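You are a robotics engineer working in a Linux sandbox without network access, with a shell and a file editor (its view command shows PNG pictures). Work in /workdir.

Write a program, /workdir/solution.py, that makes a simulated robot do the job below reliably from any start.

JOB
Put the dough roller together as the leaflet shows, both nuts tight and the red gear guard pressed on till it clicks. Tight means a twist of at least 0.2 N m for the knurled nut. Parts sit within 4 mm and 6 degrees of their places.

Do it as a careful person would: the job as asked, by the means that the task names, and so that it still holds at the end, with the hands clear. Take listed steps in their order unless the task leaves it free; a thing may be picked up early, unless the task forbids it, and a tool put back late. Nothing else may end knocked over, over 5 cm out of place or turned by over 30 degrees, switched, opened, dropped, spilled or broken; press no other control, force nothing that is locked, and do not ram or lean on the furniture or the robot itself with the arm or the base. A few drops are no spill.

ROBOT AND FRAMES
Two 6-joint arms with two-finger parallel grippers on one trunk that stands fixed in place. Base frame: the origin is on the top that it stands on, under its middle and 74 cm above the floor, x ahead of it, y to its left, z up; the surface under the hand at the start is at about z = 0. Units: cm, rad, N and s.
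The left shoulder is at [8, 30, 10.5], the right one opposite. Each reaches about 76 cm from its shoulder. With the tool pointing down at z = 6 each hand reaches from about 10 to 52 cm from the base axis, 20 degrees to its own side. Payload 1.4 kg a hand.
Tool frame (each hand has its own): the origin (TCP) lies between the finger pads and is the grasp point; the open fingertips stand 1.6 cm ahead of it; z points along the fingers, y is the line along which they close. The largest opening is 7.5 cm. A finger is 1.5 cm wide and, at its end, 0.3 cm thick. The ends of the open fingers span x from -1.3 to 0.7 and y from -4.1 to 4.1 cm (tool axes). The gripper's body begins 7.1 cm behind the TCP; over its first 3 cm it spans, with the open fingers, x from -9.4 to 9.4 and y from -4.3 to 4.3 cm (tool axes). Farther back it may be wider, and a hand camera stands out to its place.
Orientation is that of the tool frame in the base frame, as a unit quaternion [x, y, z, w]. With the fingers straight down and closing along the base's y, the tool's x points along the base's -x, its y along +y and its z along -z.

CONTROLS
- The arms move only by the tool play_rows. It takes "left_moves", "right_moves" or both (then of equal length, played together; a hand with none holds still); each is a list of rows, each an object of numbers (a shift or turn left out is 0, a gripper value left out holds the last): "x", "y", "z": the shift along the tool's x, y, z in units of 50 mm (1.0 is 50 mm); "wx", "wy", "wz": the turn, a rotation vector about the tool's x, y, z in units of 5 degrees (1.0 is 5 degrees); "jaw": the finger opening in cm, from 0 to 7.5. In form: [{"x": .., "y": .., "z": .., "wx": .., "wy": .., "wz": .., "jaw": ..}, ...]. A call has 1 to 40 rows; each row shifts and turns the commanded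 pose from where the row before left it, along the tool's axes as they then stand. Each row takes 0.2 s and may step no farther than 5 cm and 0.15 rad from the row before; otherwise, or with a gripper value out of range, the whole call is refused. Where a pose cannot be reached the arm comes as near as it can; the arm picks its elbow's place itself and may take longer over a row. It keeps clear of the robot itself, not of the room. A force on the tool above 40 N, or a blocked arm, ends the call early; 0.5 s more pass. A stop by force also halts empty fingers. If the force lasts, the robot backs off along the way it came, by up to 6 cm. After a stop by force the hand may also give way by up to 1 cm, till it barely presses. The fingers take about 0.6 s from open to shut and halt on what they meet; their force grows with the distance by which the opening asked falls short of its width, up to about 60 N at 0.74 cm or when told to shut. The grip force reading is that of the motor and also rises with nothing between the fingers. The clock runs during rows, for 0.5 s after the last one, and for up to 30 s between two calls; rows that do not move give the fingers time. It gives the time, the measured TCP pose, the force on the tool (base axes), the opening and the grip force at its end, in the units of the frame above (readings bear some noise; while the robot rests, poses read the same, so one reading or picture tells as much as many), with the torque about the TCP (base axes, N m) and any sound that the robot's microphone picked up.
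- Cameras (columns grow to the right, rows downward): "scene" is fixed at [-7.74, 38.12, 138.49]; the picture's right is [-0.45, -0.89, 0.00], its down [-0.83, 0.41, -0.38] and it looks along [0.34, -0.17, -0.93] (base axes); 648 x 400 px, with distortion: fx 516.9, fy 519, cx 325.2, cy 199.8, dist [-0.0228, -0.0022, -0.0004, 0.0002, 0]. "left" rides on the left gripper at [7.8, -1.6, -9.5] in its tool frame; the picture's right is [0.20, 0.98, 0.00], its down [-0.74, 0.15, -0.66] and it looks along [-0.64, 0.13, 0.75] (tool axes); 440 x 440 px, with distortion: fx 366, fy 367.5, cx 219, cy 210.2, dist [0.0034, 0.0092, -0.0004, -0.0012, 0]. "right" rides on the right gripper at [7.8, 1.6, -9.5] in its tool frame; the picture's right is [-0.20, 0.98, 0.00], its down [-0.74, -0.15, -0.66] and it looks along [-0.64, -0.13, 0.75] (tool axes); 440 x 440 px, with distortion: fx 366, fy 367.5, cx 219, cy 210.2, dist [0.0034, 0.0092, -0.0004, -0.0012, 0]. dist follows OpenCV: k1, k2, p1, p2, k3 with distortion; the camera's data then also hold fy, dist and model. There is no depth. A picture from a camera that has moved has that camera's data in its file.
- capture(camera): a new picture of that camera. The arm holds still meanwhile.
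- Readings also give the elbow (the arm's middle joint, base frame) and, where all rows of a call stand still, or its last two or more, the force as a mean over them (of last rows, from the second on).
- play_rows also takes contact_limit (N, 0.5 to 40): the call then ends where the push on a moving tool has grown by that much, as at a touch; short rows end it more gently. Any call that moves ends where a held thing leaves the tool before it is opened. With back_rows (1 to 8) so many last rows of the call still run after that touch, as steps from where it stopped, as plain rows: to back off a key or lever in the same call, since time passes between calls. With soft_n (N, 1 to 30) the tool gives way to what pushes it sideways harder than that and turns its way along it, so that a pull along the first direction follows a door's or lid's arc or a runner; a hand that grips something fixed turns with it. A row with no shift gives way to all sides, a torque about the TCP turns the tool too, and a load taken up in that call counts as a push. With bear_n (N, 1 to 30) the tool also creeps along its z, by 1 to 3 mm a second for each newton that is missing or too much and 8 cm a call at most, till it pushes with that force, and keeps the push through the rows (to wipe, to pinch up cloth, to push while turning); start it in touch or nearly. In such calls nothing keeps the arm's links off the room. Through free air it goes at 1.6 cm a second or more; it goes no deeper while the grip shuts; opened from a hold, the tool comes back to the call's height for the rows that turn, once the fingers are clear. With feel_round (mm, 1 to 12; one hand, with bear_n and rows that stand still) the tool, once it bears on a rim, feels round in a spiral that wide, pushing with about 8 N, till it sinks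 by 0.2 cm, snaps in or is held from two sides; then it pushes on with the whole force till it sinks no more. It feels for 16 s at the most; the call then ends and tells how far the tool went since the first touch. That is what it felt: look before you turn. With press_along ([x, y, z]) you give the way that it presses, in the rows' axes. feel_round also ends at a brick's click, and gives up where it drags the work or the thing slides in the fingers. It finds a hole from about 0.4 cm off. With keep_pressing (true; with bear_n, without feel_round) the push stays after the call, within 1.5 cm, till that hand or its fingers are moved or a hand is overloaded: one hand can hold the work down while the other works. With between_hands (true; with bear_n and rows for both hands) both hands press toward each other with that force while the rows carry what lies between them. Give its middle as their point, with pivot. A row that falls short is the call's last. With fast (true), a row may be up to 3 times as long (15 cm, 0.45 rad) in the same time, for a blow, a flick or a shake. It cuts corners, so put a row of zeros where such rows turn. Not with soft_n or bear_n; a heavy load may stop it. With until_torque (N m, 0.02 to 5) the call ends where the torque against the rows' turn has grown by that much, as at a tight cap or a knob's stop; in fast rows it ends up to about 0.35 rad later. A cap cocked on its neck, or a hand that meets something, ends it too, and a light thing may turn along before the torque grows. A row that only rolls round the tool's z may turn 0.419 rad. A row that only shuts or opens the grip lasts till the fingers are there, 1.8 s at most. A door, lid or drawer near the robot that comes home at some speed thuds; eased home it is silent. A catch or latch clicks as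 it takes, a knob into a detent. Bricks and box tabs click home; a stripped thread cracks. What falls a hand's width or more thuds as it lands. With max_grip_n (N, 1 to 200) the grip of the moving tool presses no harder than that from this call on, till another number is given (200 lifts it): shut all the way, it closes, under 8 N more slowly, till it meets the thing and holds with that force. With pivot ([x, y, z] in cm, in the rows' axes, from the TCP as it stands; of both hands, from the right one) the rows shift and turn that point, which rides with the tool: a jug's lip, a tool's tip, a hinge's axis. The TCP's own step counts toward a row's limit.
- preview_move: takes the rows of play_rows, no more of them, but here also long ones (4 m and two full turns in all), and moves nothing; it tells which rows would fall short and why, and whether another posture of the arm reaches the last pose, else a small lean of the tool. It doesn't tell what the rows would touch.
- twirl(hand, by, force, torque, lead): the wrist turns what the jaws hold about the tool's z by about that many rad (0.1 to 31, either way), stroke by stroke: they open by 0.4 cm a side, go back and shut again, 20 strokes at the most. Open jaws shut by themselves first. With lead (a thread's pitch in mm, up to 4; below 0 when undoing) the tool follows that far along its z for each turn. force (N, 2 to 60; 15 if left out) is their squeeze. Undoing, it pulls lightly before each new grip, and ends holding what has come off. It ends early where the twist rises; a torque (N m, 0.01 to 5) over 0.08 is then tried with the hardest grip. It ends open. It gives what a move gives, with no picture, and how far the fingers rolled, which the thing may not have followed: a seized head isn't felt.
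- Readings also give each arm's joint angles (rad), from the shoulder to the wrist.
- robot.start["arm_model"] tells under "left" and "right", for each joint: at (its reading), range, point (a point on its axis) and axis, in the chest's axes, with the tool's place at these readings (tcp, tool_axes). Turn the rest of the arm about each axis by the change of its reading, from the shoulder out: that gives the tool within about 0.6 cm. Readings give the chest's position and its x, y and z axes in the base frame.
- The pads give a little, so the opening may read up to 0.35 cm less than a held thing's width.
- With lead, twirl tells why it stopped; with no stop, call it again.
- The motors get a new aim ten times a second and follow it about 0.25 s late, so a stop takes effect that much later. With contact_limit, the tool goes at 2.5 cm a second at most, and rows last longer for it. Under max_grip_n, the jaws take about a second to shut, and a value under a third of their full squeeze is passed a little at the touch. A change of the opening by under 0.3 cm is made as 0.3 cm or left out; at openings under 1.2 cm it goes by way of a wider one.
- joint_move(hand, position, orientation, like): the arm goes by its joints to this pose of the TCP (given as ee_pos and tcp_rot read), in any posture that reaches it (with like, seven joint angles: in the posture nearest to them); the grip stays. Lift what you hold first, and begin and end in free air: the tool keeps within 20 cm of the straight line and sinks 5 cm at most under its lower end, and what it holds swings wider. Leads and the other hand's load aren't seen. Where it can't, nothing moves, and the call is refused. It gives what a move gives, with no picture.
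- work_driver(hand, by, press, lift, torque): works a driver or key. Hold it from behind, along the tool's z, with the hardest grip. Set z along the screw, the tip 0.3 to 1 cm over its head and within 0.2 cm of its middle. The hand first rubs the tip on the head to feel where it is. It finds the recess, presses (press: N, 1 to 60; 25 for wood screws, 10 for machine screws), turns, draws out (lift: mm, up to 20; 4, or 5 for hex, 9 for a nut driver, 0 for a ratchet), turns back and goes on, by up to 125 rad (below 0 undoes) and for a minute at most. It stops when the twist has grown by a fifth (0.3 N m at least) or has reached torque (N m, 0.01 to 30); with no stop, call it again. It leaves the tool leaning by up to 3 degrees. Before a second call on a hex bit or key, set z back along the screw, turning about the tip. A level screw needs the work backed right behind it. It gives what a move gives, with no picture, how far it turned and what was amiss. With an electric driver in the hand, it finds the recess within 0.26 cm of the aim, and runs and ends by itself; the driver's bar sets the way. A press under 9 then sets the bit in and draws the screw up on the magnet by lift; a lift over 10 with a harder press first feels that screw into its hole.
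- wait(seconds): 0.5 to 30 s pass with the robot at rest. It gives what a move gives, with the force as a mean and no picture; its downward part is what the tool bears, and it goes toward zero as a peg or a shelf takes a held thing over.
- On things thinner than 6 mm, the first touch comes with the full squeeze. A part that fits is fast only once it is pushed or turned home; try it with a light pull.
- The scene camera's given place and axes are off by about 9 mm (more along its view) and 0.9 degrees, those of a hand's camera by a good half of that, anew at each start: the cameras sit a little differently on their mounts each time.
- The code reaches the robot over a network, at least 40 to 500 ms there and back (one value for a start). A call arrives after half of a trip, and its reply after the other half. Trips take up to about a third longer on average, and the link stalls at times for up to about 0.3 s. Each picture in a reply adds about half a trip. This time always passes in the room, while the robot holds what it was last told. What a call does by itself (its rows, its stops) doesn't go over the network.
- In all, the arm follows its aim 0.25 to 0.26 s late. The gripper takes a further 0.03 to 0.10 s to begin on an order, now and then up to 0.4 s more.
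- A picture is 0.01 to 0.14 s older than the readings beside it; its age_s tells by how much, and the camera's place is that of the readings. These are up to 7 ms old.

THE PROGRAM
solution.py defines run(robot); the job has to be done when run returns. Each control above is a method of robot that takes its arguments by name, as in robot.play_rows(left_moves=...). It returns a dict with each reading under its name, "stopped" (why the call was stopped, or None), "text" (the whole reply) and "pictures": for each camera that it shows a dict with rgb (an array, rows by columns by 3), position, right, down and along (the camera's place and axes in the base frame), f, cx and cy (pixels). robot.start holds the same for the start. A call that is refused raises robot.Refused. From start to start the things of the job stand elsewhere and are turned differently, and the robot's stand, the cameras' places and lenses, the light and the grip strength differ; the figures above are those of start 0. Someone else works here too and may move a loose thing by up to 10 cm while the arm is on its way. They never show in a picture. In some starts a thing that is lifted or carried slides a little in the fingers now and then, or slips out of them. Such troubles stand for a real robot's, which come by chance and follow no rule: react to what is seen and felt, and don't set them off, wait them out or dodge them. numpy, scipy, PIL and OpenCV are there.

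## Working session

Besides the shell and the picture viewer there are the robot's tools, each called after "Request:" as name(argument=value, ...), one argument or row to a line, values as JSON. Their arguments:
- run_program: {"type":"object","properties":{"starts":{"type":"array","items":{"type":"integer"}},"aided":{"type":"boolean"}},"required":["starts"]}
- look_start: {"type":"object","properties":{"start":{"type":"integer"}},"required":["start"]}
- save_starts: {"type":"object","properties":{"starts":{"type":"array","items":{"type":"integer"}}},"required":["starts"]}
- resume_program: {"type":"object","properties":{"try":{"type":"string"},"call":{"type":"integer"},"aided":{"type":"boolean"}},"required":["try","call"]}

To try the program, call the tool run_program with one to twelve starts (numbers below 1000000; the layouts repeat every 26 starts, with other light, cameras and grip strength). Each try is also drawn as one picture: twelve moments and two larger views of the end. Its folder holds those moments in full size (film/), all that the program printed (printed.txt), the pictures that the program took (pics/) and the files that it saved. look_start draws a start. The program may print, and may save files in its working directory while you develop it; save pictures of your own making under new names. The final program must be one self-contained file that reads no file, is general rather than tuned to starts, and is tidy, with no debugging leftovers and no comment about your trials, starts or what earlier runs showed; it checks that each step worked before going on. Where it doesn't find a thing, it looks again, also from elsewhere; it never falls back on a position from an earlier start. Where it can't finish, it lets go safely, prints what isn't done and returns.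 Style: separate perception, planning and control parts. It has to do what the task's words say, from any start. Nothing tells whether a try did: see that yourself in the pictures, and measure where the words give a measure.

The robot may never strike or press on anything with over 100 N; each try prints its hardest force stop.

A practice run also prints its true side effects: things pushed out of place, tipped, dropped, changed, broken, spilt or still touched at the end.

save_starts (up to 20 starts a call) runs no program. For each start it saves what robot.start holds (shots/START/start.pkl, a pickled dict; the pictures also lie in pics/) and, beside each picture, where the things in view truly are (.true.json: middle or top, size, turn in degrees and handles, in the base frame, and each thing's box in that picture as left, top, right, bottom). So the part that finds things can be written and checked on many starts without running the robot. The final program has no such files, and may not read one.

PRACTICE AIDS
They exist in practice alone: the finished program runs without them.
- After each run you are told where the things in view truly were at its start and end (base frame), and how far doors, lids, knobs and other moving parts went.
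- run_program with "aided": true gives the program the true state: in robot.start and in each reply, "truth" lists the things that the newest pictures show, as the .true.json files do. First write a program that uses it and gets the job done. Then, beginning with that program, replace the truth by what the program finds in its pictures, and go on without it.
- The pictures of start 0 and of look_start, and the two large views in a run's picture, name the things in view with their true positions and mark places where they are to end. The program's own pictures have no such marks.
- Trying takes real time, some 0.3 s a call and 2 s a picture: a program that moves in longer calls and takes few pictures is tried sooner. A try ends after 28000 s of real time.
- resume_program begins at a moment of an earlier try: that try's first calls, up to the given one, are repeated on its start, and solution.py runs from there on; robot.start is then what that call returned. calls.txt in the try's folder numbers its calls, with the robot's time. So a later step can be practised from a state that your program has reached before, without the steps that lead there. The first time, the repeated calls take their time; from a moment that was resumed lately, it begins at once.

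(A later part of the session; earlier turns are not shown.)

```bash
cd /workdir; cat src/i_grips.py src/j_arms.py src/k_job.py
```

```text
# ======================================================================================
# Planning: grips, and stops on the table where no single grip will do
# ======================================================================================

APPROACH = 3.2
TIGHT_GAP, EASY_GAP = 0.8, 1.8


def backed_off(T, distance=APPROACH):
    """The tool drawn back upward, along the faces of the fingers."""
    return shifted(T, distance * unit(UP - T[2, 1] * T[:3, 1]))


def opened(width, gap):
    return min(FULL_OPENING, width + gap)


@dataclass(eq=False)
class Hop:
    """One carry of a part: its pose before and after, in the grip's sense, and whether that is its seat."""
    side: str
    grip: Grip
    start: np.ndarray
    goal: np.ndarray
    final: bool


class GripPlanner:
    """Finds the cheapest chain of grips that brings a thing to a step's seat."""

    HOP_COST = 2.5

    def __init__(self, world, thing, step, shunned=()):
        self.world, self.thing, self.step, self.kind = world, thing, step, thing.kind
        self.holder = next((side for side, hold in world.holds.items() if hold and hold.thing is thing), None)
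        self.grips = [(side, grip) for side in SIDES for grip in self.kind.grips]
        if self.holder:
            hold = world.holds[self.holder]
            self.grips.append((self.holder, Grip(inv(hold.pose), hold.width, 0.0)))
        self.dislike = np.array([grip.cost + 1.5 * shunned.count((side, grip)) for side, grip in self.grips])
        self.around = {side: Surroundings(world, side, [thing], alone=True) for side in SIDES}
        self.twins = np.array(self.kind.twins)
        self.places = [thing.pose, world.frame.pose @ step.seat]
        self.costs = np.array([self.reach_costs(np.array(self.places[:1]), [APPROACH * UP])[0],
                               self.reach_costs(np.array(self.places[1:]), self.seat_way())[0]])
        self.checked = set()

    def seat_way(self):
        return [self.world.frame.pose[:3, :3] @ shift for shift in self.step.way]

    def reach_costs(self, places, way):
        """For each place, grip and twin, how awkward it is for the arm; infinite where it cannot be done."""
        grips = np.array([grip.pose for _, grip in self.grips])
        tools = places[:, None, None] @ (self.twins[None] @ grips[:, None])
        costs = np.full(tools.shape[:3], np.inf)
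        for side in SIDES:
            mine = np.array([name == side for name, _ in self.grips])
            T = tools[:, mine]
            room = np.min([leeway(self.world.calibration.posture(side, pose(shift) @ T)) for shift in [0 * UP] + way], 0)
            lowest = (T[..., 2, :3] @ hand_outline(side).T).min(-1) + T[..., 2, 3]
            out = np.linalg.norm(T[..., :2, 3] - shoulder(side)[:2], axis=-1)
            cost = 4 * np.maximum(0, 0.2 - room) + 2 * T[..., 2, 1] ** 2 + (np.maximum(0, np.abs(out - 30) - 10) / 20) ** 2
            costs[:, mine] = np.where((room > 0.045) & (lowest > 0.3), cost, np.inf)
        return costs

    def is_clear(self, place, index, twin):
        """Whether the hand has room to take or leave the part at a place."""
        side, grip = self.grips[index]
        part = self.places[place] @ self.twins[twin]
        T = part @ grip.pose
        tools = [T, backed_off(T, APPROACH / 2), backed_off(T)]
        if place == 1:
            tools = [T] + [shifted(T, share * shift) for shift in self.seat_way() for share in (0.5, 1)]
        postures = self.world.calibration.posture(side, np.array(tools))
        if leeway(postures).min() < 0.02:
            return False
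        gaps = self.around[side].gaps(postures, opened(grip.width, TIGHT_GAP), 0.35, loaded=False, floor=-0.2)
        return gaps.min() > (0.08 if place == 1 else 0.15)

    def add_stops(self, count):
        """Adds free places on the table at which the part can be put down and gripped anew."""
        random, shape = np.random.default_rng(len(self.places)), self.kind.shape
        stops = np.array([flat_pose(*spot, random.uniform(-np.pi, np.pi)) @ self.kind.rests[random.integers(len(self.kind.rests))]
                          for spot in self.world.table[random.integers(len(self.world.table), size=6 * count)]])
        stops = stops[self.around['left'].space.gaps(placed(part_skin(self.kind, 1.5), stops)) >= 2.5][:count]
        way = np.linalg.norm(stops[:, :2, 3] - self.places[1][:2, 3], axis=1) / 100
        self.places += list(stops)
        self.costs = np.vstack([self.costs, self.reach_costs(stops, [APPROACH * UP]) + way[:, None, None]])

    def cheapest(self):
        """The cheapest chain, as its cost and its (grip, from place, to place) hops, whether clear or not."""
        costs = self.costs.min(2)
        onward = [costs[1] + self.dislike]
        for _ in range(3):
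            from_stop = (costs[2:] + onward[-1]).min(1) + self.HOP_COST
            onward.append(np.minimum(onward[-1], (costs[2:] + from_stop[:, None]).min(0, initial=np.inf) + self.dislike))
        total = costs[0] + onward[-1]
        if self.holder:
            total = np.r_[np.full(len(total) - 1, np.inf), onward[-1][-1]]
        index, place, hops = total.argmin(), 0, []
        for level in (3, 2, 1, 0):
            if level == 0 or onward[level][index] >= onward[0][index]:
                return total.min(), hops + [(index, place, 1)]
            then = costs[2:] + onward[level - 1]
            stop = 2 + (costs[2:, index] + then.min(1)).argmin()
            hops.append((index, place, stop))
            index, place = then[stop - 2].argmin(), stop

    def cheapest_clear(self):
        while True:
            total, hops = self.cheapest()
            if not np.isfinite(total):
                return total, hops
            uses = [(place, index, self.costs[place, index].argmin()) for index, *places in hops for place in places]
            for use in uses[1 if self.holder else 0:]:
                if use not in self.checked and not self.is_clear(*use):
                    self.costs[use] = np.inf
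                    break
                self.checked.add(use)
            else:
                return total, hops

    def plan(self):
        """The cost of the whole chain, and its first hop."""
        total, hops = self.cheapest_clear()
        for count, good_enough in ((150, self.HOP_COST + 0.5), (400, np.inf)):
            if total >= good_enough:
                self.add_stops(count)
                total, hops = self.cheapest_clear()
        if not np.isfinite(total):
            return total, None
        index, *places = hops[0]
        start, goal = (self.places[place] @ self.twins[self.costs[place, index].argmin()] for place in places)
        return total, Hop(*self.grips[index], start, goal, places[1] == 1)


def circling(world, side, nut, T, place):
    """The tool's poses round a nut's axis, clockwise from T, and at which of them the arm can be."""
    tools = np.array([pose(place, rot_z(a)) @ shifted(T, -place) for a in np.arange(60) * -6 * DEG])
    postures = world.calibration.posture(side, tools)
    fine = leeway(postures) > 0.05
    if fine.any():
        fine[fine] = Surroundings(world, side, [nut], alone=True).gaps(postures[fine], opened(NUT_WIDTH, TIGHT_GAP), 0.5, loaded=False) > 0.15
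    return tools, fine


def longest_stroke(world, side, nut):
    """The tool's poses, counted from the nut's place, for the longest clockwise stroke that a grip allows."""
    best, best_score, place = [], -np.inf, nut.pose[:3, 3]
    for grip in NUT.grips:
        tools, fine = circling(world, side, nut, pose(place) @ grip.pose, place)
        for first in np.flatnonzero(fine & ~np.roll(fine, 1)):
            count = np.roll(fine, -first).argmin()
            if count - 2 * grip.cost > best_score:
                best, best_score = pose(-place) @ np.roll(tools, -first, 0)[:count], count - 2 * grip.cost
    return best


# ======================================================================================
# Control
# ======================================================================================

def row_for(step):
    return dict(zip(('x', 'y', 'z', 'wx', 'wy', 'wz'), map(float, np.r_[step[:3] / 5, step[3:] / (5 * DEG)])))


def rows_between(A, B):
    shift, turn = distance(A, B)
    poses = [blend(A, B, t) for t in np.linspace(0, 1, int(max(shift / 4.8, turn / 0.145)) + 2)]
    return [row_for(step_to(a, b)) for a, b in zip(poses, poses[1:])]


def paced(count):
    """Shares of a way of `count` full steps, with shorter steps at both ends."""
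    rows = int(np.ceil(count)) + 3
    steps = np.minimum(np.minimum(np.arange(1, rows + 1), np.arange(rows, 0, -1)), 3.0)
    return np.cumsum(steps) / steps.sum()


class Arms:
    """Moves the arms. Every move starts from the measured pose, so an error left by one is made good by the next."""

    def __init__(self, robot, world):
        self.robot, self.world, self.read, self.asked = robot, world, {}, {}
        self.take(robot.start)

    def take(self, reply):
        self.reply = reply
        for side in SIDES:
            self.world.openings[side] = reply[side + '_opening']
            self.note(side, pose(reply[side + '_ee_pos'], Rotation.from_quat(reply[side + '_tcp_rot']).as_matrix()))
        return reply

    def note(self, side, read):
        self.read[side], self.world.postures[side] = read, posture_for(side, read)
        self.world.refresh()

    def call(self, control, **arguments):
        try:
            return self.take(getattr(self.robot, control)(**arguments))
        except self.robot.Refused as refusal:
            raise Setback('%s was refused: %s' % (control, refusal))

    def play(self, side, poses, jaw=None, pressing=False, **options):
        """Takes the tool through poses, given as they are to read. Returns why it stopped early, if it did.
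        After `pressing`, the next move starts from the last pose asked, which the tool may not have reached."""
        start = self.asked.pop(side, self.read[side])
        rows = [row for a, b in zip([start] + poses, poses) for row in rows_between(a, b)]
        if jaw is not None:
            rows[0]['jaw'] = float(jaw)
        for k in range(0, len(rows), 40):
            stopped = self.call('play_rows', **{side + '_moves': rows[k:k + 40]}, **options)['stopped']
            if stopped:
                return stopped
        if pressing:
            self.asked[side] = poses[-1]
        return None

    def follow(self, side, postures, jaw=None):
        """Goes along straight lines in joint space."""
        poses = []
        for a, b in zip([self.world.postures[side], *postures], postures):
            tools = tool_at(side, np.linspace(a, b, 9))
            shift, turn = 8 * np.max([distance(*pair) for pair in zip(tools, tools[1:])], 0)
            poses += list(tool_at(side, a + paced(max(shift / 3.5, turn / 0.13))[:, None] * (b - a)))
        return self.play(side, poses, jaw)

    def reading_for(self, side, T):
        posture = self.world.calibration.posture(side, T)
        if leeway(posture) < -0.04:
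            raise Setback('the %s arm does not reach' % side)
        return tool_at(side, posture)

    def glide(self, side, T, pace=1.5, jaw=None, **options):
        """Goes to a true pose in a straight line, by `pace` cm a row at most."""
        start, goal = self.read[side], self.reading_for(side, T)
        shift, turn = distance(start, goal)
        count = int(max(shift / pace, turn / 0.07)) + 1
        return self.play(side, [blend(start, goal, (k + 1) / count) for k in range(count)], jaw, **options)

    def through(self, side, poses, **options):
        return self.play(side, [self.reading_for(side, T) for T in poses], **options)

    def feel_to(self, side, T, limit, pace=0.5):
        """Glides until something stops the tool. The joints' friction can feign a touch, so it tries again while it gets on."""
        for attempt in range(5):
            before = self.world.tool(side)
            if not self.glide(side, T, pace, contact_limit=limit):
                return True
            if attempt and distance(before, self.world.tool(side))[0] < 0.2:
                break
        return False

    def tap(self, side, T, depth, stir=0.0):
        """Shakes the joints' friction off just above the pose T, then sinks below it by `depth`. With `stir` it goes on
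        in a spiral that wide, so that a part that has landed beside its hole finds it."""
        fading, share = np.linspace(0.9, 0, 10), np.linspace(0, 1, 21 if stir else 1)[1:]
        shifts = [(0, 0, 0.3)] * 2 + [(0.55 * f * np.cos(14 * f), 0.55 * f * np.sin(14 * f), 0.3) for f in fading]
        shifts += [(0, 0, z) for z in np.linspace(0.3, -depth, 8)[1:]]
        shifts += [(stir * min(1, 2 * s, 6 - 6 * s) * np.cos(18 * s), stir * min(1, 2 * s, 6 - 6 * s) * np.sin(18 * s), -depth) for s in share]
        top = self.reading_for(side, T)
        return self.play(side, [shifted(top, shift) for shift in shifts], pressing=True)

    def bear(self, side, force, seconds):
        """Pushes straight down with a force."""
        self.play(side, [self.asked.get(side, self.read[side])] * int(5 * seconds), bear_n=force,
                  press_along=[float(v) for v in -self.read[side][2, :3]])

    def set_jaw(self, side, opening, **options):
        self.call('play_rows', **{side + '_moves': [{'jaw': float(opening)}, {}]}, **options)
        return self.world.openings[side]


# ======================================================================================
# The job
# ======================================================================================

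SEATED = 0.25
NUT_SQUEEZE, NUT_TWIST = 40, 0.33


class Job:
    def __init__(self, robot):
        self.world = World()
        self.arms = Arms(robot, self.world)
        self.sight = Sight(robot, self.world, self.arms)

    def travel(self, side, goal, jaw=None):
        if goal is None:
            raise Setback('the %s arm does not reach' % side)
        for _ in range(3):
            path = find_path(self.world, side, goal, max(self.world.openings[side], jaw or 0))
            stopped = self.arms.follow(side, path, jaw)
            if stopped:
                raise Setback('the %s arm was stopped: %s' % (side, stopped))
            if travel_between(self.world.postures[side], goal) < 1.5:
                return
        raise Setback('the %s arm fell short' % side)

    def travel_to(self, side, T, jaw=None):
        self.travel(side, eased(self.world, side, T), jaw)

    def park(self, side, outward=55 * DEG):
        goal = parking(self.world, side, outward)
        if travel_between(self.world.postures[side], goal) > 3:
            self.travel(side, goal)

    def calibrate(self, side):
        """Looks at the frame from a few places, to learn how the arm's readings are off."""
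        world, used = self.world, []
        for _ in range(7):
            if world.calibration.count(side) >= 3:
                return
            for ranges in ((22, 32), (30, 50), (45, 75)):
                postures = viewpoints(world, side, self.sight.mounts[side], world.frame.middle, ranges, 8)
                postures = [q for q in postures if all(travel_between(q, other) > 14 for other in used)]
                if postures:
                    used.append(postures[0])
                    self.travel(side, postures[0])
                    self.sight.frame_in(self.sight.look(side))
                    break

    def take_over(self, side):
        self.park(other_side(side))
        self.calibrate(side)

    def pick(self, thing, hop):
        world, side, grip = self.world, hop.side, hop.grip
        thing.pose = hop.start
        opening = opened(grip.width, EASY_GAP)
        for height, reach in ((7, 40), (APPROACH, 0)):
            self.travel_to(side, backed_off(thing.pose @ grip.pose, height), opening)
            if self.sight.thing_in(self.sight.look(side), thing, reach) < 0.4:
                raise Setback('the %s is not where it was' % thing.kind.name)
        T = thing.pose @ grip.pose
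        self.arms.glide(side, backed_off(T, APPROACH - 0.3))
        self.arms.feel_to(side, T, 12)
        if abs(self.arms.set_jaw(side, 0) - grip.width + 0.1) > 0.35:
            raise Setback('missed the %s' % thing.kind.name)
        world.holds[side] = Hold(thing, inv(world.tool(side)) @ thing.pose, grip.width)
        world.holds[side].pose[1, 3] = inv(grip.pose)[1, 3]
        self.arms.glide(side, shifted(world.tool(side), UP * (APPROACH - 0.3)))
        self.sight.held_in(self.sight.look(side))

    def let_go(self, side, retreat):
        hold = self.world.holds[side]
        self.arms.set_jaw(side, opened(hold.width, TIGHT_GAP))
        self.world.holds[side] = None
        self.arms.glide(side, backed_off(self.world.tool(side), retreat))

    def put_down(self, hop):
        world, side = self.world, hop.side
        T = hop.goal @ inv(world.holds[side].pose)
        self.travel_to(side, shifted(T, UP * APPROACH))
        self.sight.held_in(self.sight.look(side))
        T = hop.goal @ inv(world.holds[side].pose)
        self.arms.glide(side, shifted(T, UP * 0.8))
        self.arms.feel_to(side, shifted(T, UP * -0.5), 6, 0.25)
        self.let_go(side, APPROACH)

    def misplacement(self, side, place):
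        """Looks at the held part and the frame. Returns the part's pose in the frame's axes and the tool's pose that puts it at `place`."""
        picture = self.sight.look(side)
        self.sight.held_in(picture)
        frame, hold = self.sight.frame_in(picture), self.world.holds[side]
        frame = self.world.frame.pose if frame is None else frame
        return inv(frame) @ hold.thing.pose, frame @ place @ inv(hold.pose)

    def line_up(self, side, place, tolerance=0.3):
        for _ in range(4):
            now, T = self.misplacement(side, place)
            if np.linalg.norm((now - place)[:2, 3]) < tolerance and distance(now, place)[1] < 1.2 * DEG:
                break
            self.arms.glide(side, T)
        return T

    def sink(self, side, seat, height):
        """Lowers the held part from `height` above its seat into it. Friction leaves the hand off its aim by the same
        amount whenever it comes the same way, so the miss of one try is made good in the next."""
        world, hold = self.world, self.world.holds[side]
        aim = self.line_up(side, shifted(seat, UP * height))
        for attempt in range(16):
            self.arms.tap(side, aim, min(1.3, height + 0.5), 0.6 * (attempt % 3 == 2))
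            now, T = self.misplacement(side, seat)
            if SEATED < (now - seat)[2, 3] < height - 0.7:
                self.arms.feel_to(side, shifted(T, -UP * 0.5), 8, 0.4)
                now, T = self.misplacement(side, seat)
            left = (now - seat)[2, 3]
            if left < SEATED:
                return
            if left < height - 0.7:
                height = left + 0.4
                aim = shifted(T, UP * height)
            elif attempt % 3 != 2:
                here, there = hold.thing.pose, T @ hold.pose
                aim = flat_pose(*there[:2, 3], yaw_of(there @ inv(here))) @ shifted(aim, here[:3, 3] * [-1, -1, 0])
        raise Setback('the %s does not go in' % hold.thing.kind.name)

    def start_nut(self, side, seat, height):
        """Sets the held nut on its stud's smooth tip and gives it its first turn."""
        world, nut = self.world, self.world.holds[side].thing
        self.sink(side, shifted(seat, UP * NUT_PILOT), height - NUT_PILOT)
        tools, fine = circling(world, side, nut, shifted(world.tool(side), -UP * 0.4), (world.frame.pose @ seat)[:3, 3])
        fine[0] = True
        self.arms.through(side, tools[:np.r_[fine, False].argmin()])

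    def seated_at(self, side, step):
        """Looks at a part that has been put on the frame. Returns its pose in the axes of its seat."""
        world, thing = self.world, self.world.seated[step]
        picture = self.sight.look(side)
        frame = self.sight.frame_in(picture)
        seat = (world.frame.pose if frame is None else frame) @ step.seat
        thing.pose = shifted(seat, UP * world.slack.get(step, 0))
        if self.sight.thing_in(picture, thing) < 0.4:
            raise Setback('the %s is not to be seen on the frame' % thing.kind.name)
        return inv(seat) @ thing.pose

    def tighten(self, side, step):
        """Turns a nut down, stroke by stroke, until it has reached its seat and its twist stops a stroke at once."""
        world, opening = self.world, opened(NUT_WIDTH, TIGHT_GAP + 0.2)
        nut = world.seated[step]
        stroke = longest_stroke(world, side, nut)
        if len(stroke) < 8:
            raise Setback('no room to turn the nut')
        self.travel_to(side, backed_off(pose(nut.pose[:3, 3]) @ stroke[0], 2.2), opening)
        for _ in range(10 * 60 // len(stroke)):
            self.arms.glide(side, pose(nut.pose[:3, 3]) @ stroke[0])
            world.slack[step] = np.clip(self.seated_at(side, step)[2, 3], 0, NUT_PILOT + 0.2)
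            world.refresh()
            tools = pose(nut.pose[:3, 3]) @ stroke
            if abs(self.arms.set_jaw(side, 0, max_grip_n=NUT_SQUEEZE) - NUT_WIDTH) > 0.35:
                raise Setback('missed the nut on its stud')
            stopped = self.arms.through(side, tools[1:], until_torque=NUT_TWIST)
            reached = np.argmin([distance(T, world.tool(side))[1] for T in tools])
            self.arms.set_jaw(side, opening, max_grip_n=200)
            if stopped and reached < 5 and world.slack[step] < 0.3:
                del world.slack[step]
                self.arms.glide(side, backed_off(world.tool(side)))
                return
            self.arms.through(side, tools[reached::-1])
        raise Setback('the nut does not get tight')
```

```bash
cd /workdir; cat exp/aid.py exp/e14.py exp/e16.py exp/e17.py; cat dev/lib.py dev/sv.py dev/s7.py dev/s11.py dev/h1.py dev/plan.py
```

```text
# ---------------- dev only ----------------
import pickle, time, traceback, os, builtins
_LOG=None
def print(*a,**k):
    global _LOG
    _LOG=_LOG or open('log.txt','w',buffering=1); builtins.print(*a,file=_LOG,**k)

np.set_printoptions(precision=2, suppress=True, linewidth=220)
NAMES={'short bearing':SHORT_BEARING,'tall bearing':TALL_BEARING,'bearing cap':CAP,'plain roll':PLAIN_ROLL,'handwheel roll':WHEEL_ROLL,'feed plate':PLATE,'knurled nut':NUT,'gear guard':GUARD,'roller frame':FRAME,'roll rest':ROLL_REST,'plate rest':PLATE_REST,'rolling pin':ROLLING_PIN}
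def thing_of(t):
    k=NAMES[t['name']]; T=flat_pose(*t['centre'][:2],t['yaw']*DEG,t['centre'][2])
    off={FRAME:(-1.25,0,-6.9),PLAIN_ROLL:(-.85,0,0),WHEEL_ROLL:(1.4,0,0)}.get(k,(0,0,-t['size'][2]/2))
    return Thing(k,T@pose(off))
class Spy:
    def __init__(s,robot): s.r=robot; s.start=robot.start; s.Refused=robot.Refused; s.n=0; s.log=[('start',{},robot.start)]; s.truth=robot.start.get('truth'); s.loud=False
    def __getattr__(s,name):
        def f(**k):
            s.n+=1; r=getattr(s.r,name)(**k); s.log.append((name,k,r))
            if r.get('truth') and r.get('pictures'): s.truth=r['truth']
            extra={a:v for a,v in r.items() if not a.startswith(('left_','right_','chest','truth','pict','text','time','stopped','taken','stops')) and 'allow' not in a}
            if name!='capture' and (r['stopped'] or extra or s.loud or name!='play_rows' or len(k)>1):
                h='left' if 'left_moves' in k or k.get('hand')=='left' else 'right'
                print(f'  #{s.n} {name}',{a:v for a,v in k.items() if 'moves' not in a},'STOP:'+str(r['stopped']).replace('the force on the tool changed by as much as was asked','touch').split('; the commanded')[0][:150] if r['stopped'] else '',r[h+'_ee_pos'],'F',r[h+'_contact_force'],'M',r[h+'_wrist_torque'],'o',r[h+'_opening'],extra or '')
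            return r
        return f
def brief(T): return np.r_[T[:3,3],np.degrees(rotvec(T[:3,:3]))]
def spy_on(cls,name,show):
    old=getattr(cls,name)
    def new(self,*a,**k):
        out=old(self,*a,**k); show(self,out,*a); return out
    setattr(cls,name,new)
DRAWN=[]
def overlay(pic,items):
    im=cv2.resize((255*(pic.rgb[...,::-1]/255.)**0.8).astype(np.uint8),None,fx=2,fy=2,interpolation=cv2.INTER_CUBIC)
    for f,T in items:
        i=f.in_view(T)
        if not len(i): continue
        uv,n=f.layout(T,i); d,w=f.offsets(uv,n,1.0)
        for (u,v),ww in zip((uv+.5)*2-.5,w): cv2.circle(im,(int(u*16),int(v*16)),12,(0,255,0) if ww>.4 else (0,0,255),-1,cv2.LINE_AA,4)
    return im
def aided_survey(job):
    spy=job.sight.robot; th=list(spy.start['truth'])
    for t in spy.capture(camera='scene')['truth']:
        if not any(u['name']==t['name'] and u['centre']==t['centre'] for u in th): th.append(t)
    w=job.world; w.things=[thing_of(t) for t in th if t['name'] in NAMES]; w.frame=w.loose(FRAME)[0]; job.true_frame=w.frame.pose.copy()
    w.table=np.array([(x,y) for x in range(14,56,2) for y in range(-56,57,2)],float)
def aided_refresh(job):
    w=job.world; G=w.frame.pose@inv(job.true_frame); seen=[thing_of(t) for t in job.sight.robot.capture(camera='scene')['truth'] if t['name'] in NAMES]
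    for t in seen:
        if t.kind is FRAME or t.pose[2,3]>4.0 and t.kind not in (PLAIN_ROLL,WHEEL_ROLL): continue
        L=w.loose(t.kind)
        if L:
            o=min(L,key=lambda o:np.linalg.norm(o.pose[:2,3]-(G@t.pose)[:2,3]))
            if np.linalg.norm(o.pose[:2,3]-(G@t.pose)[:2,3])<12: o.pose=G@t.pose
def true_in_frame(job,kind):
    T=job.sight.robot.truth; F=[thing_of(t).pose for t in T if t['name']=='roller frame']; F=F[0] if F else job.true_frame
    return [(np.round((inv(F)@np.r_[t['centre'],1])[:3],1).tolist(),round(wrapped(t['yaw']*DEG-yaw_of(F))/DEG),t['tilt']) for t in T if NAMES.get(t['name']) is kind and np.linalg.norm(t['centre'][:2]-F[:2,3])<14]
spy_on(Sight,'held_in',lambda s,out,p: print(f'  #{s.robot.n} held {out:.2f}',brief(s.world.holds[p.side].pose)))
spy_on(Sight,'thing_in',lambda s,out,p,t,*a: print(f'  #{s.robot.n} thing {t.kind.name} {out:.2f}',brief(t.pose)))
def show_mis(job,out,side,place):
    print(f'  #{job.sight.robot.n} off',np.r_[out[0][:3,3]-place[:3,3],np.degrees(rotvec(out[0][:3,:3]@place[:3,:3].T))],'frame',brief(job.world.frame.pose)[[0,1,5]])
spy_on(Job,'misplacement',show_mis)

def fetch(job,st):
    w=job.world; spy=job.sight.robot
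    for attempt in range(5):
        try:
            job.park('left'); job.park('right'); aided_refresh(job)
            c,hop,th=min(((*GripPlanner(w,th,st).plan(),th) for th in w.loose(st.kind)),key=lambda x:x[0])
            side=hop.side; print('==',st.kind.name,side,round(c,1),hop.final,brief(hop.grip.pose),'#',spy.n)
            if w.calibration.count(side)<3: job.take_over(side); continue
            job.pick(th,hop)
            if not hop.final: job.put_down(hop); continue
            seat=inv(w.frame.pose)@hop.goal
            job.travel_to(side,w.frame.pose@shifted(seat,st.way[0]+UP*0.3)@inv(w.holds[side].pose))
            return side,th,seat
        except Setback as e:
            print('setback',e); w.holds[side]=None; job.arms.set_jaw(side,5)

STEPS=leaflet_steps(); FLAT=[s for g in STEPS for s in g]; KINDS=list(NAMES.values())+[LEAFLET]
def save(job):
    w=job.world; S=job.sight; n=S.robot.n
    pickle.dump(dict(n=n,cal=vars(w.calibration),things=[(KINDS.index(t.kind),t.pose,t.exact) for t in w.things],seated={FLAT.index(s):w.things.index(t) for s,t in w.seated.items()},table=w.table,
        holds={h:(w.things.index(o.thing),o.pose,o.width) for h,o in w.holds.items() if o},given=S.given,mounts=S.mounts,shots={h:[vars(f) for f in v] for h,v in S.finger_shots.items()},true_frame=getattr(job,'true_frame',None),read=dict(job.arms.read)),open(f'state_{n}.pkl','wb')); print('SAVED',n)
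def restore(spy):
    import glob
    job=Job.__new__(Job); w=job.world=World(); job.arms=Arms(spy,w)
    C=[pickle.load(open(f,'rb')) for f in glob.glob('/workdir/runs/'+open('/workdir/resume.txt').read().strip()+'*/state_*.pkl')]
    d=min(C,key=lambda d:sum(distance(d['read'][h],job.arms.read[h])[0] for h in SIDES)); spy.n=d['n']
    vars(w.calibration).update(d['cal']); w.things=[Thing(KINDS[k],T,e) for k,T,e in d['things']]; w.frame=w.loose(FRAME)[0]; w.seated={FLAT[s]:w.things[t] for s,t in d['seated'].items()}; w.table=d['table']
    for h,(t,T,wd) in d['holds'].items(): w.holds[h]=Hold(w.things[t],T,wd)
    S=job.sight=Sight.__new__(Sight); S.robot,S.world,S.arms,S.given,S.mounts=spy,w,job.arms,d['given'],d['mounts']; S.finger_shots={h:[Fit(**f) for f in v] for h,v in d['shots'].items()}; job.true_frame=d['true_frame']; w.refresh()
    return job
def twist(job,side,st,torque,n=14):
    w=job.world; A=job.arms; T=w.tool(side); c=(w.frame.pose@st.seat)[:3,3]
    A.play(side,[A.reading_for(side,pose(c,rot_z(-2*DEG*k))@shifted(T,-c)) for k in range(1,n+1)],until_torque=torque); print('twisted',distance(T,w.tool(side))[1]/DEG, A.reply['left_grasp_force'])
def run(robot):
    spy=Spy(robot); job=restore(spy); w=job.world; A=job.arms
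    try:
        side='left'; st=FLAT[8]; nut=min(w.loose(NUT),key=lambda t:distance(t.pose,w.frame.pose@st.seat)[0]); w.seated[st]=nut
        A.set_jaw(side,3.5,max_grip_n=200); A.glide(side,backed_off(w.tool(side)))
        st=FLAT[9]; side,nut,seat=fetch(job,st)
        job.start_nut(side,seat,st.gate[2]); w.seated[st]=nut; w.slack[st]=NUT_PILOT; job.let_go(side,2.2)
        job.tighten(side,st); job.sight.look(side); print('TRUE',true_in_frame(job,NUT)); save(job)
        st=FLAT[10]; side,th,seat=fetch(job,st); save(job); spy.loud=True
        job.line_up(side,shifted(seat,st.way[0])); T=job.line_up(side,shifted(seat,st.gate)); save(job)
        A.tap(side,T,1.3); now,T=job.misplacement(side,seat); print('  TRUE',true_in_frame(job,GUARD))
        for f in (8,16,26):
            A.bear(side,f,2.4); r=A.reply; job.misplacement(side,seat); print('  TRUE',true_in_frame(job,GUARD))
            if r.get('heard'): break
        w.seated[st]=th; job.let_go(side,APPROACH+1); job.sight.look(side); print('  TRUE',true_in_frame(job,GUARD)); spy.loud=False; save(job)
        for st in FLAT[11:]:
            side,th,seat=fetch(job,st); save(job); job.sink(side,seat,st.gate[2])
            w.seated[st]=th; job.let_go(side,APPROACH); job.sight.look(side); print('  TRUE',true_in_frame(job,st.kind))
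        job.park('right'); save(job); side='left'; st=FLAT[8]; nut=w.seated[st]; T=pose(nut.pose[:3,3])@longest_stroke(w,side,nut)[0]
        job.travel_to(side,backed_off(T),3.7); A.glide(side,T); job.sight.look(side); print('TRUE',true_in_frame(job,NUT)); A.set_jaw(side,0)
        for tq in (.2,.3,.4,.6,.8,1.2,2.0): twist(job,side,st,tq); A.call('wait',seconds=.5); print(A.reply['left_wrist_torque']); job.sight.look(side); print('TRUE',true_in_frame(job,NUT))
    except Exception: print(traceback.format_exc())
def tap(A,side,top,depth,dither):
    k=np.arange(1,11); r=dither*(1-k/10.); a=k*2*np.pi/4.5
    way=[(0,0,.8)]*2+[(x,y,.8) for x,y in zip(r*np.cos(a),r*np.sin(a))]+[(0,0,z) for z in np.linspace(.8,-depth,9)[1:]]
    return A.play(side,[shifted(top,s) for s in way],pressing=True)
def run(robot):
    spy=Spy(robot); job=restore(spy); w=job.world; A=job.arms; rng=np.random.default_rng(0)
    try:
        side='left'; st=FLAT[8]; nut=min(w.loose(NUT),key=lambda t:distance(t.pose,w.frame.pose@st.seat)[0]); w.seated[st]=nut
        A.set_jaw(side,3.5,max_grip_n=200); A.glide(side,backed_off(w.tool(side)))
        st=FLAT[9]; side,nut,seat=fetch(job,st); hold=w.holds[side]; gate=shifted(seat,st.gate); res={}; save(job)
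        for rep in range(5):
            for dither in (0.7,0):
                seat=NUT.twin_nearest(st.seat,inv(w.frame.pose)@nut.pose)@pose(R=rot_z((-15 if rep<3 else 15)*DEG))
                now,T=job.misplacement(side,shifted(seat,st.gate)); top=A.reading_for(side,T); L=[]
                for attempt in range(5):
                    tap(A,side,top,1.25,dither); F=A.reply['left_contact_force']
                    now,T=job.misplacement(side,seat); h=now[2,3]-seat[2,3]; e=(now-seat)[:2,3]; L.append(np.round([*e,h,F[2]],2).tolist())
                    if h<1.1: break
                    top=shifted(top,(T-w.tool(side))[:3,3]*[1,1,0])
                print('RESULT',dither,L)
                if A.play(side,[shifted(top,UP*z) for z in np.linspace(-1,1,5)]): raise Setback('stuck')
    except Exception: print(traceback.format_exc())
def show_follow(A,out,side,postures,*a): print('   follow',side,len(postures),'goal',np.degrees(postures[-1]).round(1),'err',np.degrees(A.world.postures[side]-postures[-1]).round(1),'cart',brief(inv(tool_at(side,postures[-1]))@A.read[side]))
spy_on(Arms,'follow',show_follow)
def run(robot):
    spy=Spy(robot); job=Job(spy); w=job.world; A=job.arms
    try:
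        aided_survey(job)
        st=FLAT[10]; side,th,seat=fetch(job,st); spy.loud=True
        job.line_up(side,shifted(seat,st.way[0])); T=job.line_up(side,shifted(seat,st.gate))
        A.tap(side,T,1.3); now,T=job.misplacement(side,seat); print('  TRUE',true_in_frame(job,GUARD))
        for f in (8,16,26):
            A.bear(side,f,2.4); r=A.reply; job.misplacement(side,seat); print('  TRUE',true_in_frame(job,GUARD))
            if r.get('heard'): break
        w.seated[st]=th; job.let_go(side,APPROACH+1); job.sight.look(side); print('  TRUE',true_in_frame(job,GUARD)); spy.loud=False
        for st in FLAT[11:]:
            side,th,seat=fetch(job,st); job.sink(side,seat,st.gate[2])
            w.seated[st]=th; job.let_go(side,APPROACH); job.sight.look(side); print('  TRUE',true_in_frame(job,st.kind))
    except Exception: print(traceback.format_exc())
"""dev: loads the src modules as one namespace, plus log helpers"""
import glob,pickle,sys,json,time,os
os.environ.setdefault('OMP_NUM_THREADS','1'); os.environ.setdefault('OPENBLAS_NUM_THREADS','1')
import types,linecache
_src=''.join(open(f).read() for f in sorted(glob.glob('/workdir/src/*.py')))
open('/tmp/_all.py','w').write(_src)
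exec(compile(_src,'/tmp/_all.py','exec'),globals())
sys.path.insert(0,'/workdir/dev')
from zoom import tile
np.set_printoptions(precision=3,suppress=True,linewidth=200)
def meas(r,h): return pose(r[h+'_ee_pos'],Rotation.from_quat(r[h+'_tcp_rot']).as_matrix())
def qread(r,h): return np.array(r[h+'_joint angles'])[[0,1,3,4,5,6]]
def loadlog(d):
    L=pickle.load(open(glob.glob(f'/workdir/runs/{d}*/log.pkl')[0],'rb')); out=[]; last=L[0][2]; prev=last
    for k,(n,a,r) in enumerate(L):
        if 'left_ee_pos' in r: prev=last; last=r
        for h,s in (r.get('pictures') or {}).items():
            p=Picture(s); p.hand=h; p.read=last; p.prev=prev; p.truth=r.get('truth'); p.k=k; p.run=d; out.append(p)
    return out
def draw(pic,items,sc=2,boxx=None,every=1,base=None):
    im=cv2.resize((255*((pic.rgb if base is None else base)[...,::-1]/255.)**0.8).astype(np.uint8),None,fx=sc,fy=sc,interpolation=cv2.INTER_CUBIC)
    for it in items:
        sh,T=it[:2]; f=EdgeFitter(pic,sh,it[2] if len(it)>2 else ()); i=f.in_view(T)[::every]
        if not len(i): continue
        uv,n=f.layout(T,i); d,w=f.offsets(uv,n,1.0)
        for (u,v),ww in zip((uv+.5)*sc-.5,w): cv2.circle(im,(int(u*16),int(v*16)),12,(0,255,0) if ww>.4 else (0,0,255),-1,cv2.LINE_AA,4)
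    if boxx is not None: x0,y0,x1,y1=[int(max(0,b)*sc) for b in boxx]; im=im[y0:y1,x0:x1]
    return im
def closeup(p,sh,T,size=300,items=None,pad=8):
    uv=p.pixels(apply(T,sh.corners)); c=(uv.min(0)+uv.max(0))/2; r=min(p.size.min()/2,np.ptp(uv,axis=0).max()/2+pad); c=np.clip(c,r,p.size-r)
    return draw(p,items if items is not None else [(sh,T)],size/(2*r),(c[0]-r,c[1]-r,c[0]+r,c[1]+r))[:size,:size]
def bundle(make,par,free,views,blurs,psig=0.3):
    """views: [pic,T,T0,trust]"""
    p0=dict(par)
    for sig in blurs:
        sh=make(par); dP=np.stack([(make({**par,k:par[k]+1e-4},sh).points-sh.points)/1e-4 for k in free],-1)
        vis=[EdgeFitter(v[0],sh).in_view(v[1]) for v in views]
        for _ in range(2):
            m=len(free); A=np.eye(m)/psig**2; b=np.array([p0[k]-par[k] for k in free])/psig**2; back=[]
            for (p,T,T0,L),i in zip(views,vis):
                f=EdgeFitter(p,sh); uv,n=f.layout(T,i); d,w=f.offsets(uv,n,sig); J=f.jacobian(T,i,n); Jp=np.einsum('nk,nkm->nm',J[:,:3],dP[i]); W=w/sig**2/4
                H=J.T@(J*W[:,None])+L; C=J.T@(Jp*W[:,None]); g=J.T@(W*d)+L@step_to(T,T0); Hi=np.linalg.inv(H)
                A+=Jp.T@(Jp*W[:,None])-C.T@Hi@C; b+=Jp.T@(W*d)-C.T@Hi@g; back.append((Hi,C,g,w.mean()))
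            x=np.linalg.solve(A,b)
            for k,v in zip(free,x): par[k]+=v
            for v,(Hi,C,g,_) in zip(views,back): v[1]=nudged(v[1],Hi@(g-C@x))
            sh=make(par,sh)
    sd=np.sqrt(np.diag(np.linalg.inv(A)))
    print(' '.join(f'{k}={par[k]:.3f}({s:.3f})' for k,s in zip(free,sd))); print('support',np.percentile([b[3] for b in back],[0,25,50,100]).round(2),len(back))
    return par
def loadpic(f):
    from PIL import Image
    d=json.load(open(f[:-4]+'.json')); d=d.get('camera',d); d['rgb']=np.array(Image.open(f).convert('RGB')); return Picture(d)
def brief(T): return np.r_[T[:3,3],np.degrees(rotvec(T[:3,:3]))]
from lib import *
NAMES={'short bearing':SHORT_BEARING,'tall bearing':TALL_BEARING,'bearing cap':CAP,'plain roll':PLAIN_ROLL,'handwheel roll':WHEEL_ROLL,'feed plate':PLATE,'knurled nut':NUT,'gear guard':GUARD,'roller frame':FRAME,'roll rest':ROLL_REST,'plate rest':PLATE_REST,'rolling pin':ROLLING_PIN}
def thing_of(t):
    k=NAMES[t['name']]; T=flat_pose(*t['centre'][:2],t['yaw']*DEG,t['centre'][2])
    off={FRAME:(-1.25,0,-6.9),PLAIN_ROLL:(-.85,0,0),WHEEL_ROLL:(1.4,0,0)}.get(k,(0,0,-t['size'][2]/2))
    th=Thing(k,T@pose(off)); th.tilt=t['tilt']; return th
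def shot(s):
    st=pickle.load(open(f'/workdir/shots/{s}/start.pkl','rb')); p=Picture(st['pictures']['scene']); p.read=st
    p.truth=json.load(open(f'/workdir/shots/{s}/pics/000_scene.true.json'))['things']; p.run=f's{s}'; p.layout=s%26; return p
def all_truth(layout):
    out=[]
    for s in (layout,layout+26):
        for f in glob.glob(f'/workdir/shots/{s}/pics/*.true.json'):
            for t in json.load(open(f))['things']:
                if not any(u['name']==t['name'] and np.linalg.norm(np.subtract(u['centre'],t['centre']))<1 for u in out): out.append(t)
    return out
def robot_solids(r): return [x for h in SIDES for x in arm_solids(h,posture_for(h,meas(r,h)),r[h+'_opening'])]
class Compound:
    """edge points of several shapes, in base axes"""
    def __init__(s,things):
        s.things=things; s.points=np.vstack([apply(t.pose,t.kind.shape.points) for t in things]); s.tangents=np.vstack([t.kind.shape.tangents@t.pose[:3,:3].T for t in things])
    def seen_from(s,eye):
        out=[];o=0
        for t in s.things: out.append(o+t.kind.shape.seen_from(apply(inv(t.pose),eye))); o+=len(t.kind.shape.points)
        return np.concatenate(out)[::2]
def register_truth(p,things):
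    p.veil=p.silhouette(robot_solids(p.read)+MAST,inv(p.pose),4)
    f=EdgeFitter(p,Compound([t for t in things if t.kind not in(ROLLING_PIN,) and (not t.tilt or t.kind.round_about==0)]))
    T=inv(p.pose); trust=carried(firmness(.6,.6,1.,.012,.012,.012),T)/4
    fit=f.refine(f.slide(T,20),T,trust,(3,2,1.4,1,0.8)); p.given=p.pose; p.pose=inv(fit.pose); return fit
def scenes():
    P=[]
    for d in pickle.load(open('/workdir/dev/scenes.pkl','rb')):
        p=Picture(d['shot']); p.shot=d['shot']; p.given=p.pose; p.true=d['true']; p.read=d['read']; p.run=d['run']; p.layout=d['layout']
        p.things=[thing_of(t) for t in all_truth(p.layout) if t['name'] in NAMES]; P.append(p)
    return P
from sv import *
P=scenes(); sel=[int(a) for a in sys.argv[1:]]; ims=[]; Q=[]
def veil(p): return p.silhouette(robot_solids(p.read)+MAST+COLUMNS+FEET.solids,inv(p.pose),4)
jobs=[[p] for p in P[:40]]+[P[40+3*k:43+3*k] for k in range(8)]
for n,ps in enumerate(jobs):
    if sel and n not in sel: continue
    t0=time.time(); tint=known=None
    for p in ps:
        p.pose=p.true; p.veil=veil(p); t=tints_of(p)
        if tint is None: tint,known=t,p.veil==0
        else: tint[p.veil==0]=t[p.veil==0]; known|=p.veil==0
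    out=table_outline(p,tint,known); F=Finder(p,tint,known,out); vis={t:F.match(t.kind,t.pose,0).seen for t in p.things}; found=F.search(EVERYTHING,False); msg=[]; left=list(p.things)
    for f in found:
        if f.kind is LEAFLET: continue
        c=[t for t in p.things if t.kind is f.kind]
        if not c: continue
        t=min(c,key=lambda t:distance(t.pose,f.pose)[0]); d=np.linalg.norm((t.pose-f.pose)[:2,3]); a=abs(wrapped(yaw_of(t.pose)-yaw_of(f.pose),f.kind.period(np.eye(4))))/DEG
        if d<3 and t in left: left.remove(t); Q.append((f.kind.name,f.quality,d,a,f.seen))
        if d>1.2 or (a>12 and not(f.kind is GUARD and a>170)): msg.append(f'{f.kind.name} d{d:.1f} a{a:.0f} q{f.quality:.1f} s{f.seen:.1f}')
    print(n,f'{time.time()-t0:.1f}s',msg,'MISS',[f'{t.kind.name} {vis[t]:.1f}' for t in left if vis[t]>.35])
    if sel:
        im=cv2.resize(p.rgb[...,::-1],None,fx=1.3,fy=1.3); v=cv2.resize(np.uint8(~known),im.shape[1::-1]); im[v>0]=im[v>0]*.6+[80,0,0]
        cv2.polylines(im,[np.int32(p.project(np.c_[out,np.zeros(len(out))])*1.3)],True,(0,255,255))
        for f in found:
            for s in f.kind.shape.solids: cv2.polylines(im,[cv2.convexHull(np.int32(p.project(apply(f.pose,s.corners))*1.3*16+2))],True,(0,255,0),1,cv2.LINE_AA,4)
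        ims.append(im)
if sel: cv2.imwrite('/tmp/m.png',tile(ims,2))
else:
    for k in sorted({q[0] for q in Q}): a=np.array([q[1:] for q in Q if q[0]==k]); print(k,len(a),'q',np.percentile(a[:,0],[0,10,50]).round(1),'d',np.percentile(a[:,1],[50,90]).round(1),'a',np.percentile(a[:,2],[50,90]).round(0))
from sv import *
E=[]
for p in scenes()[:43]:
    T=inv(p.given); trust=carried(firmness(.6,.6,.9,.01,.01,.01),T)
    p.veil=p.silhouette(robot_solids(p.read)+MAST,T,0); f=EdgeFitter(p,FEET); T1=f.slide(T,22)
    p.veil=p.silhouette(robot_solids(p.read)+MAST,T1,0); fit=f.refine(T1,T,trust,(3,2,1.4,1,.8))
    pts=np.array([t.pose[:3,3]*[1,1,0] for t in p.things]); p.pose=p.true; uv=p.project(pts); p.pose=inv(fit.pose); e=np.linalg.norm(p.on_plane(uv)-pts,axis=1)
    print(p.run,f'{fit.support:.2f} {fit.count} {e.mean():.1f}/{e.max():.1f}',end=' | ')
from sv import *
V=pickle.load(open('partviews.pkl','rb')); rng=np.random.default_rng(0); ims=[]
out=np.array([[-20,-90],[95,-90],[95,90],[-20,90]],float)
for name in sys.argv[1:]:
    R=[]
    for d,veil,t,run,k in V[name][::max(1,len(V[name])//16)] if name!='feed plate' else [v for v in V[name] if v[2]['tilt']]:
        p=Picture(d); p.veil=veil; th=thing_of(t); kind=th.kind; t0=time.time()
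        s=p.halved(); F=Finder(s,tints_of(s),s.veil==0,out); seen=F.match(kind,th.pose,0).seen
        if seen<.7: continue
        finds=[F.finds_at(kind,s.project(th.middle+rng.normal(size=3)*[.5,.5,0]),2,[w])[0] for w in kind.ways]; t1=time.time(); f=EdgeFitter(p,kind.shape); row=[]; best=None
        for fd in finds:
            fits=[]
            for yaw in (0,np.pi) if kind.period(fd.pose)>4 and kind is not PLATE else (0,):
                T=turned(fd.pose,apply(fd.pose,kind.shape.middle),yaw); w=.15 if kind is PLATE else .02
                fits.append(f.refine(p.local(T),p.local(T),carried(firmness(1,1,.5,w,w,.2),pose(R=T[:3,:3])),(6,4,3,2,1.4,1,.8)))
            fit=max(fits,key=lambda f:f.support); q=F.match(kind,p.pose@fit.pose,.1); row.append(f'{fd.score:5.1f} {q.score:5.1f} {fit.support:.2f}'+(f' t{tilt_of(p.pose@fit.pose)/DEG:2.0f}' if kind is PLATE else ''))
            if best is None or fit.support>best.support: best=fit
        ims.append(closeup(p,kind.shape,best.pose,200))
        print(name[:9],f'{t["tilt"]:2d} {t1-t0:.1f}s {time.time()-t1:.1f}s',' | '.join(row))
cv2.imwrite('/tmp/m.png',tile(ims[:48],8))
from reach import *
def park(side,a=55): 
    a=a*DEG*SIDES[side]; return posture_for(side,pose(shoulder(side)*[1,1,0]+[22*np.cos(a),22*np.sin(a),24],pointing(a,25*DEG)))
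def world_of(s):
    w=World(); w.things=layout(s); w.frame=w.loose(FRAME)[0]; w.postures={h:park(h) for h in SIDES}; w.openings={h:7.5 for h in SIDES}
    w.table=np.array([(x,y) for x in range(14,56,2) for y in range(-56,57,2)],float); return w
if __name__=='__main__':
  for s in map(int,sys.argv[1:]):
    w=world_of(s); t0=time.time(); line=f'{s:2d} '; tp=0
    for group in leaflet_steps():
        for st in group:
            th=w.loose(st.kind)
            if not th: line+=' none'; continue
            th=th[0]; line+=' |'
            for n in range(4):
                c,hop=GripPlanner(w,th,st).plan()
                if hop is None: line+=' FAIL '+st.kind.name; break
                line+=f' {hop.side[0].upper()}{c:.1f}'; h=hop.side; t1=time.time()
                try:
                    for o in SIDES:
                        if o!=h: w.postures[o]=park(o)
                    q=w.calibration.posture(h,backed_off(hop.start@hop.grip.pose)); p=find_path(w,h,q,opened(hop.grip.width,.8)); w.postures[h]=q; w.holds[h]=Hold(th,inv(hop.grip.pose),hop.grip.width)
                    T=shifted(hop.goal@hop.grip.pose,w.frame.pose[:3,:3]@st.way[0] if hop.final else UP*APPROACH)
                    q=w.calibration.posture(h,T); p2=find_path(w,h,q,hop.grip.width); w.postures[h]=q; line+=f'({len(p)},{len(p2)})'
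                except Setback: line+=' NOPATH'+('2' if w.holds[h] else '1'); w.postures[h]=park(h)
                tp+=time.time()-t1; w.holds[h]=None; th.pose=hop.goal
                if hop.final: break
            w.seated[st]=th; w.refresh()
    print(line,f' {time.time()-t0:.0f}s paths {tp:.0f}s',flush=True)
```

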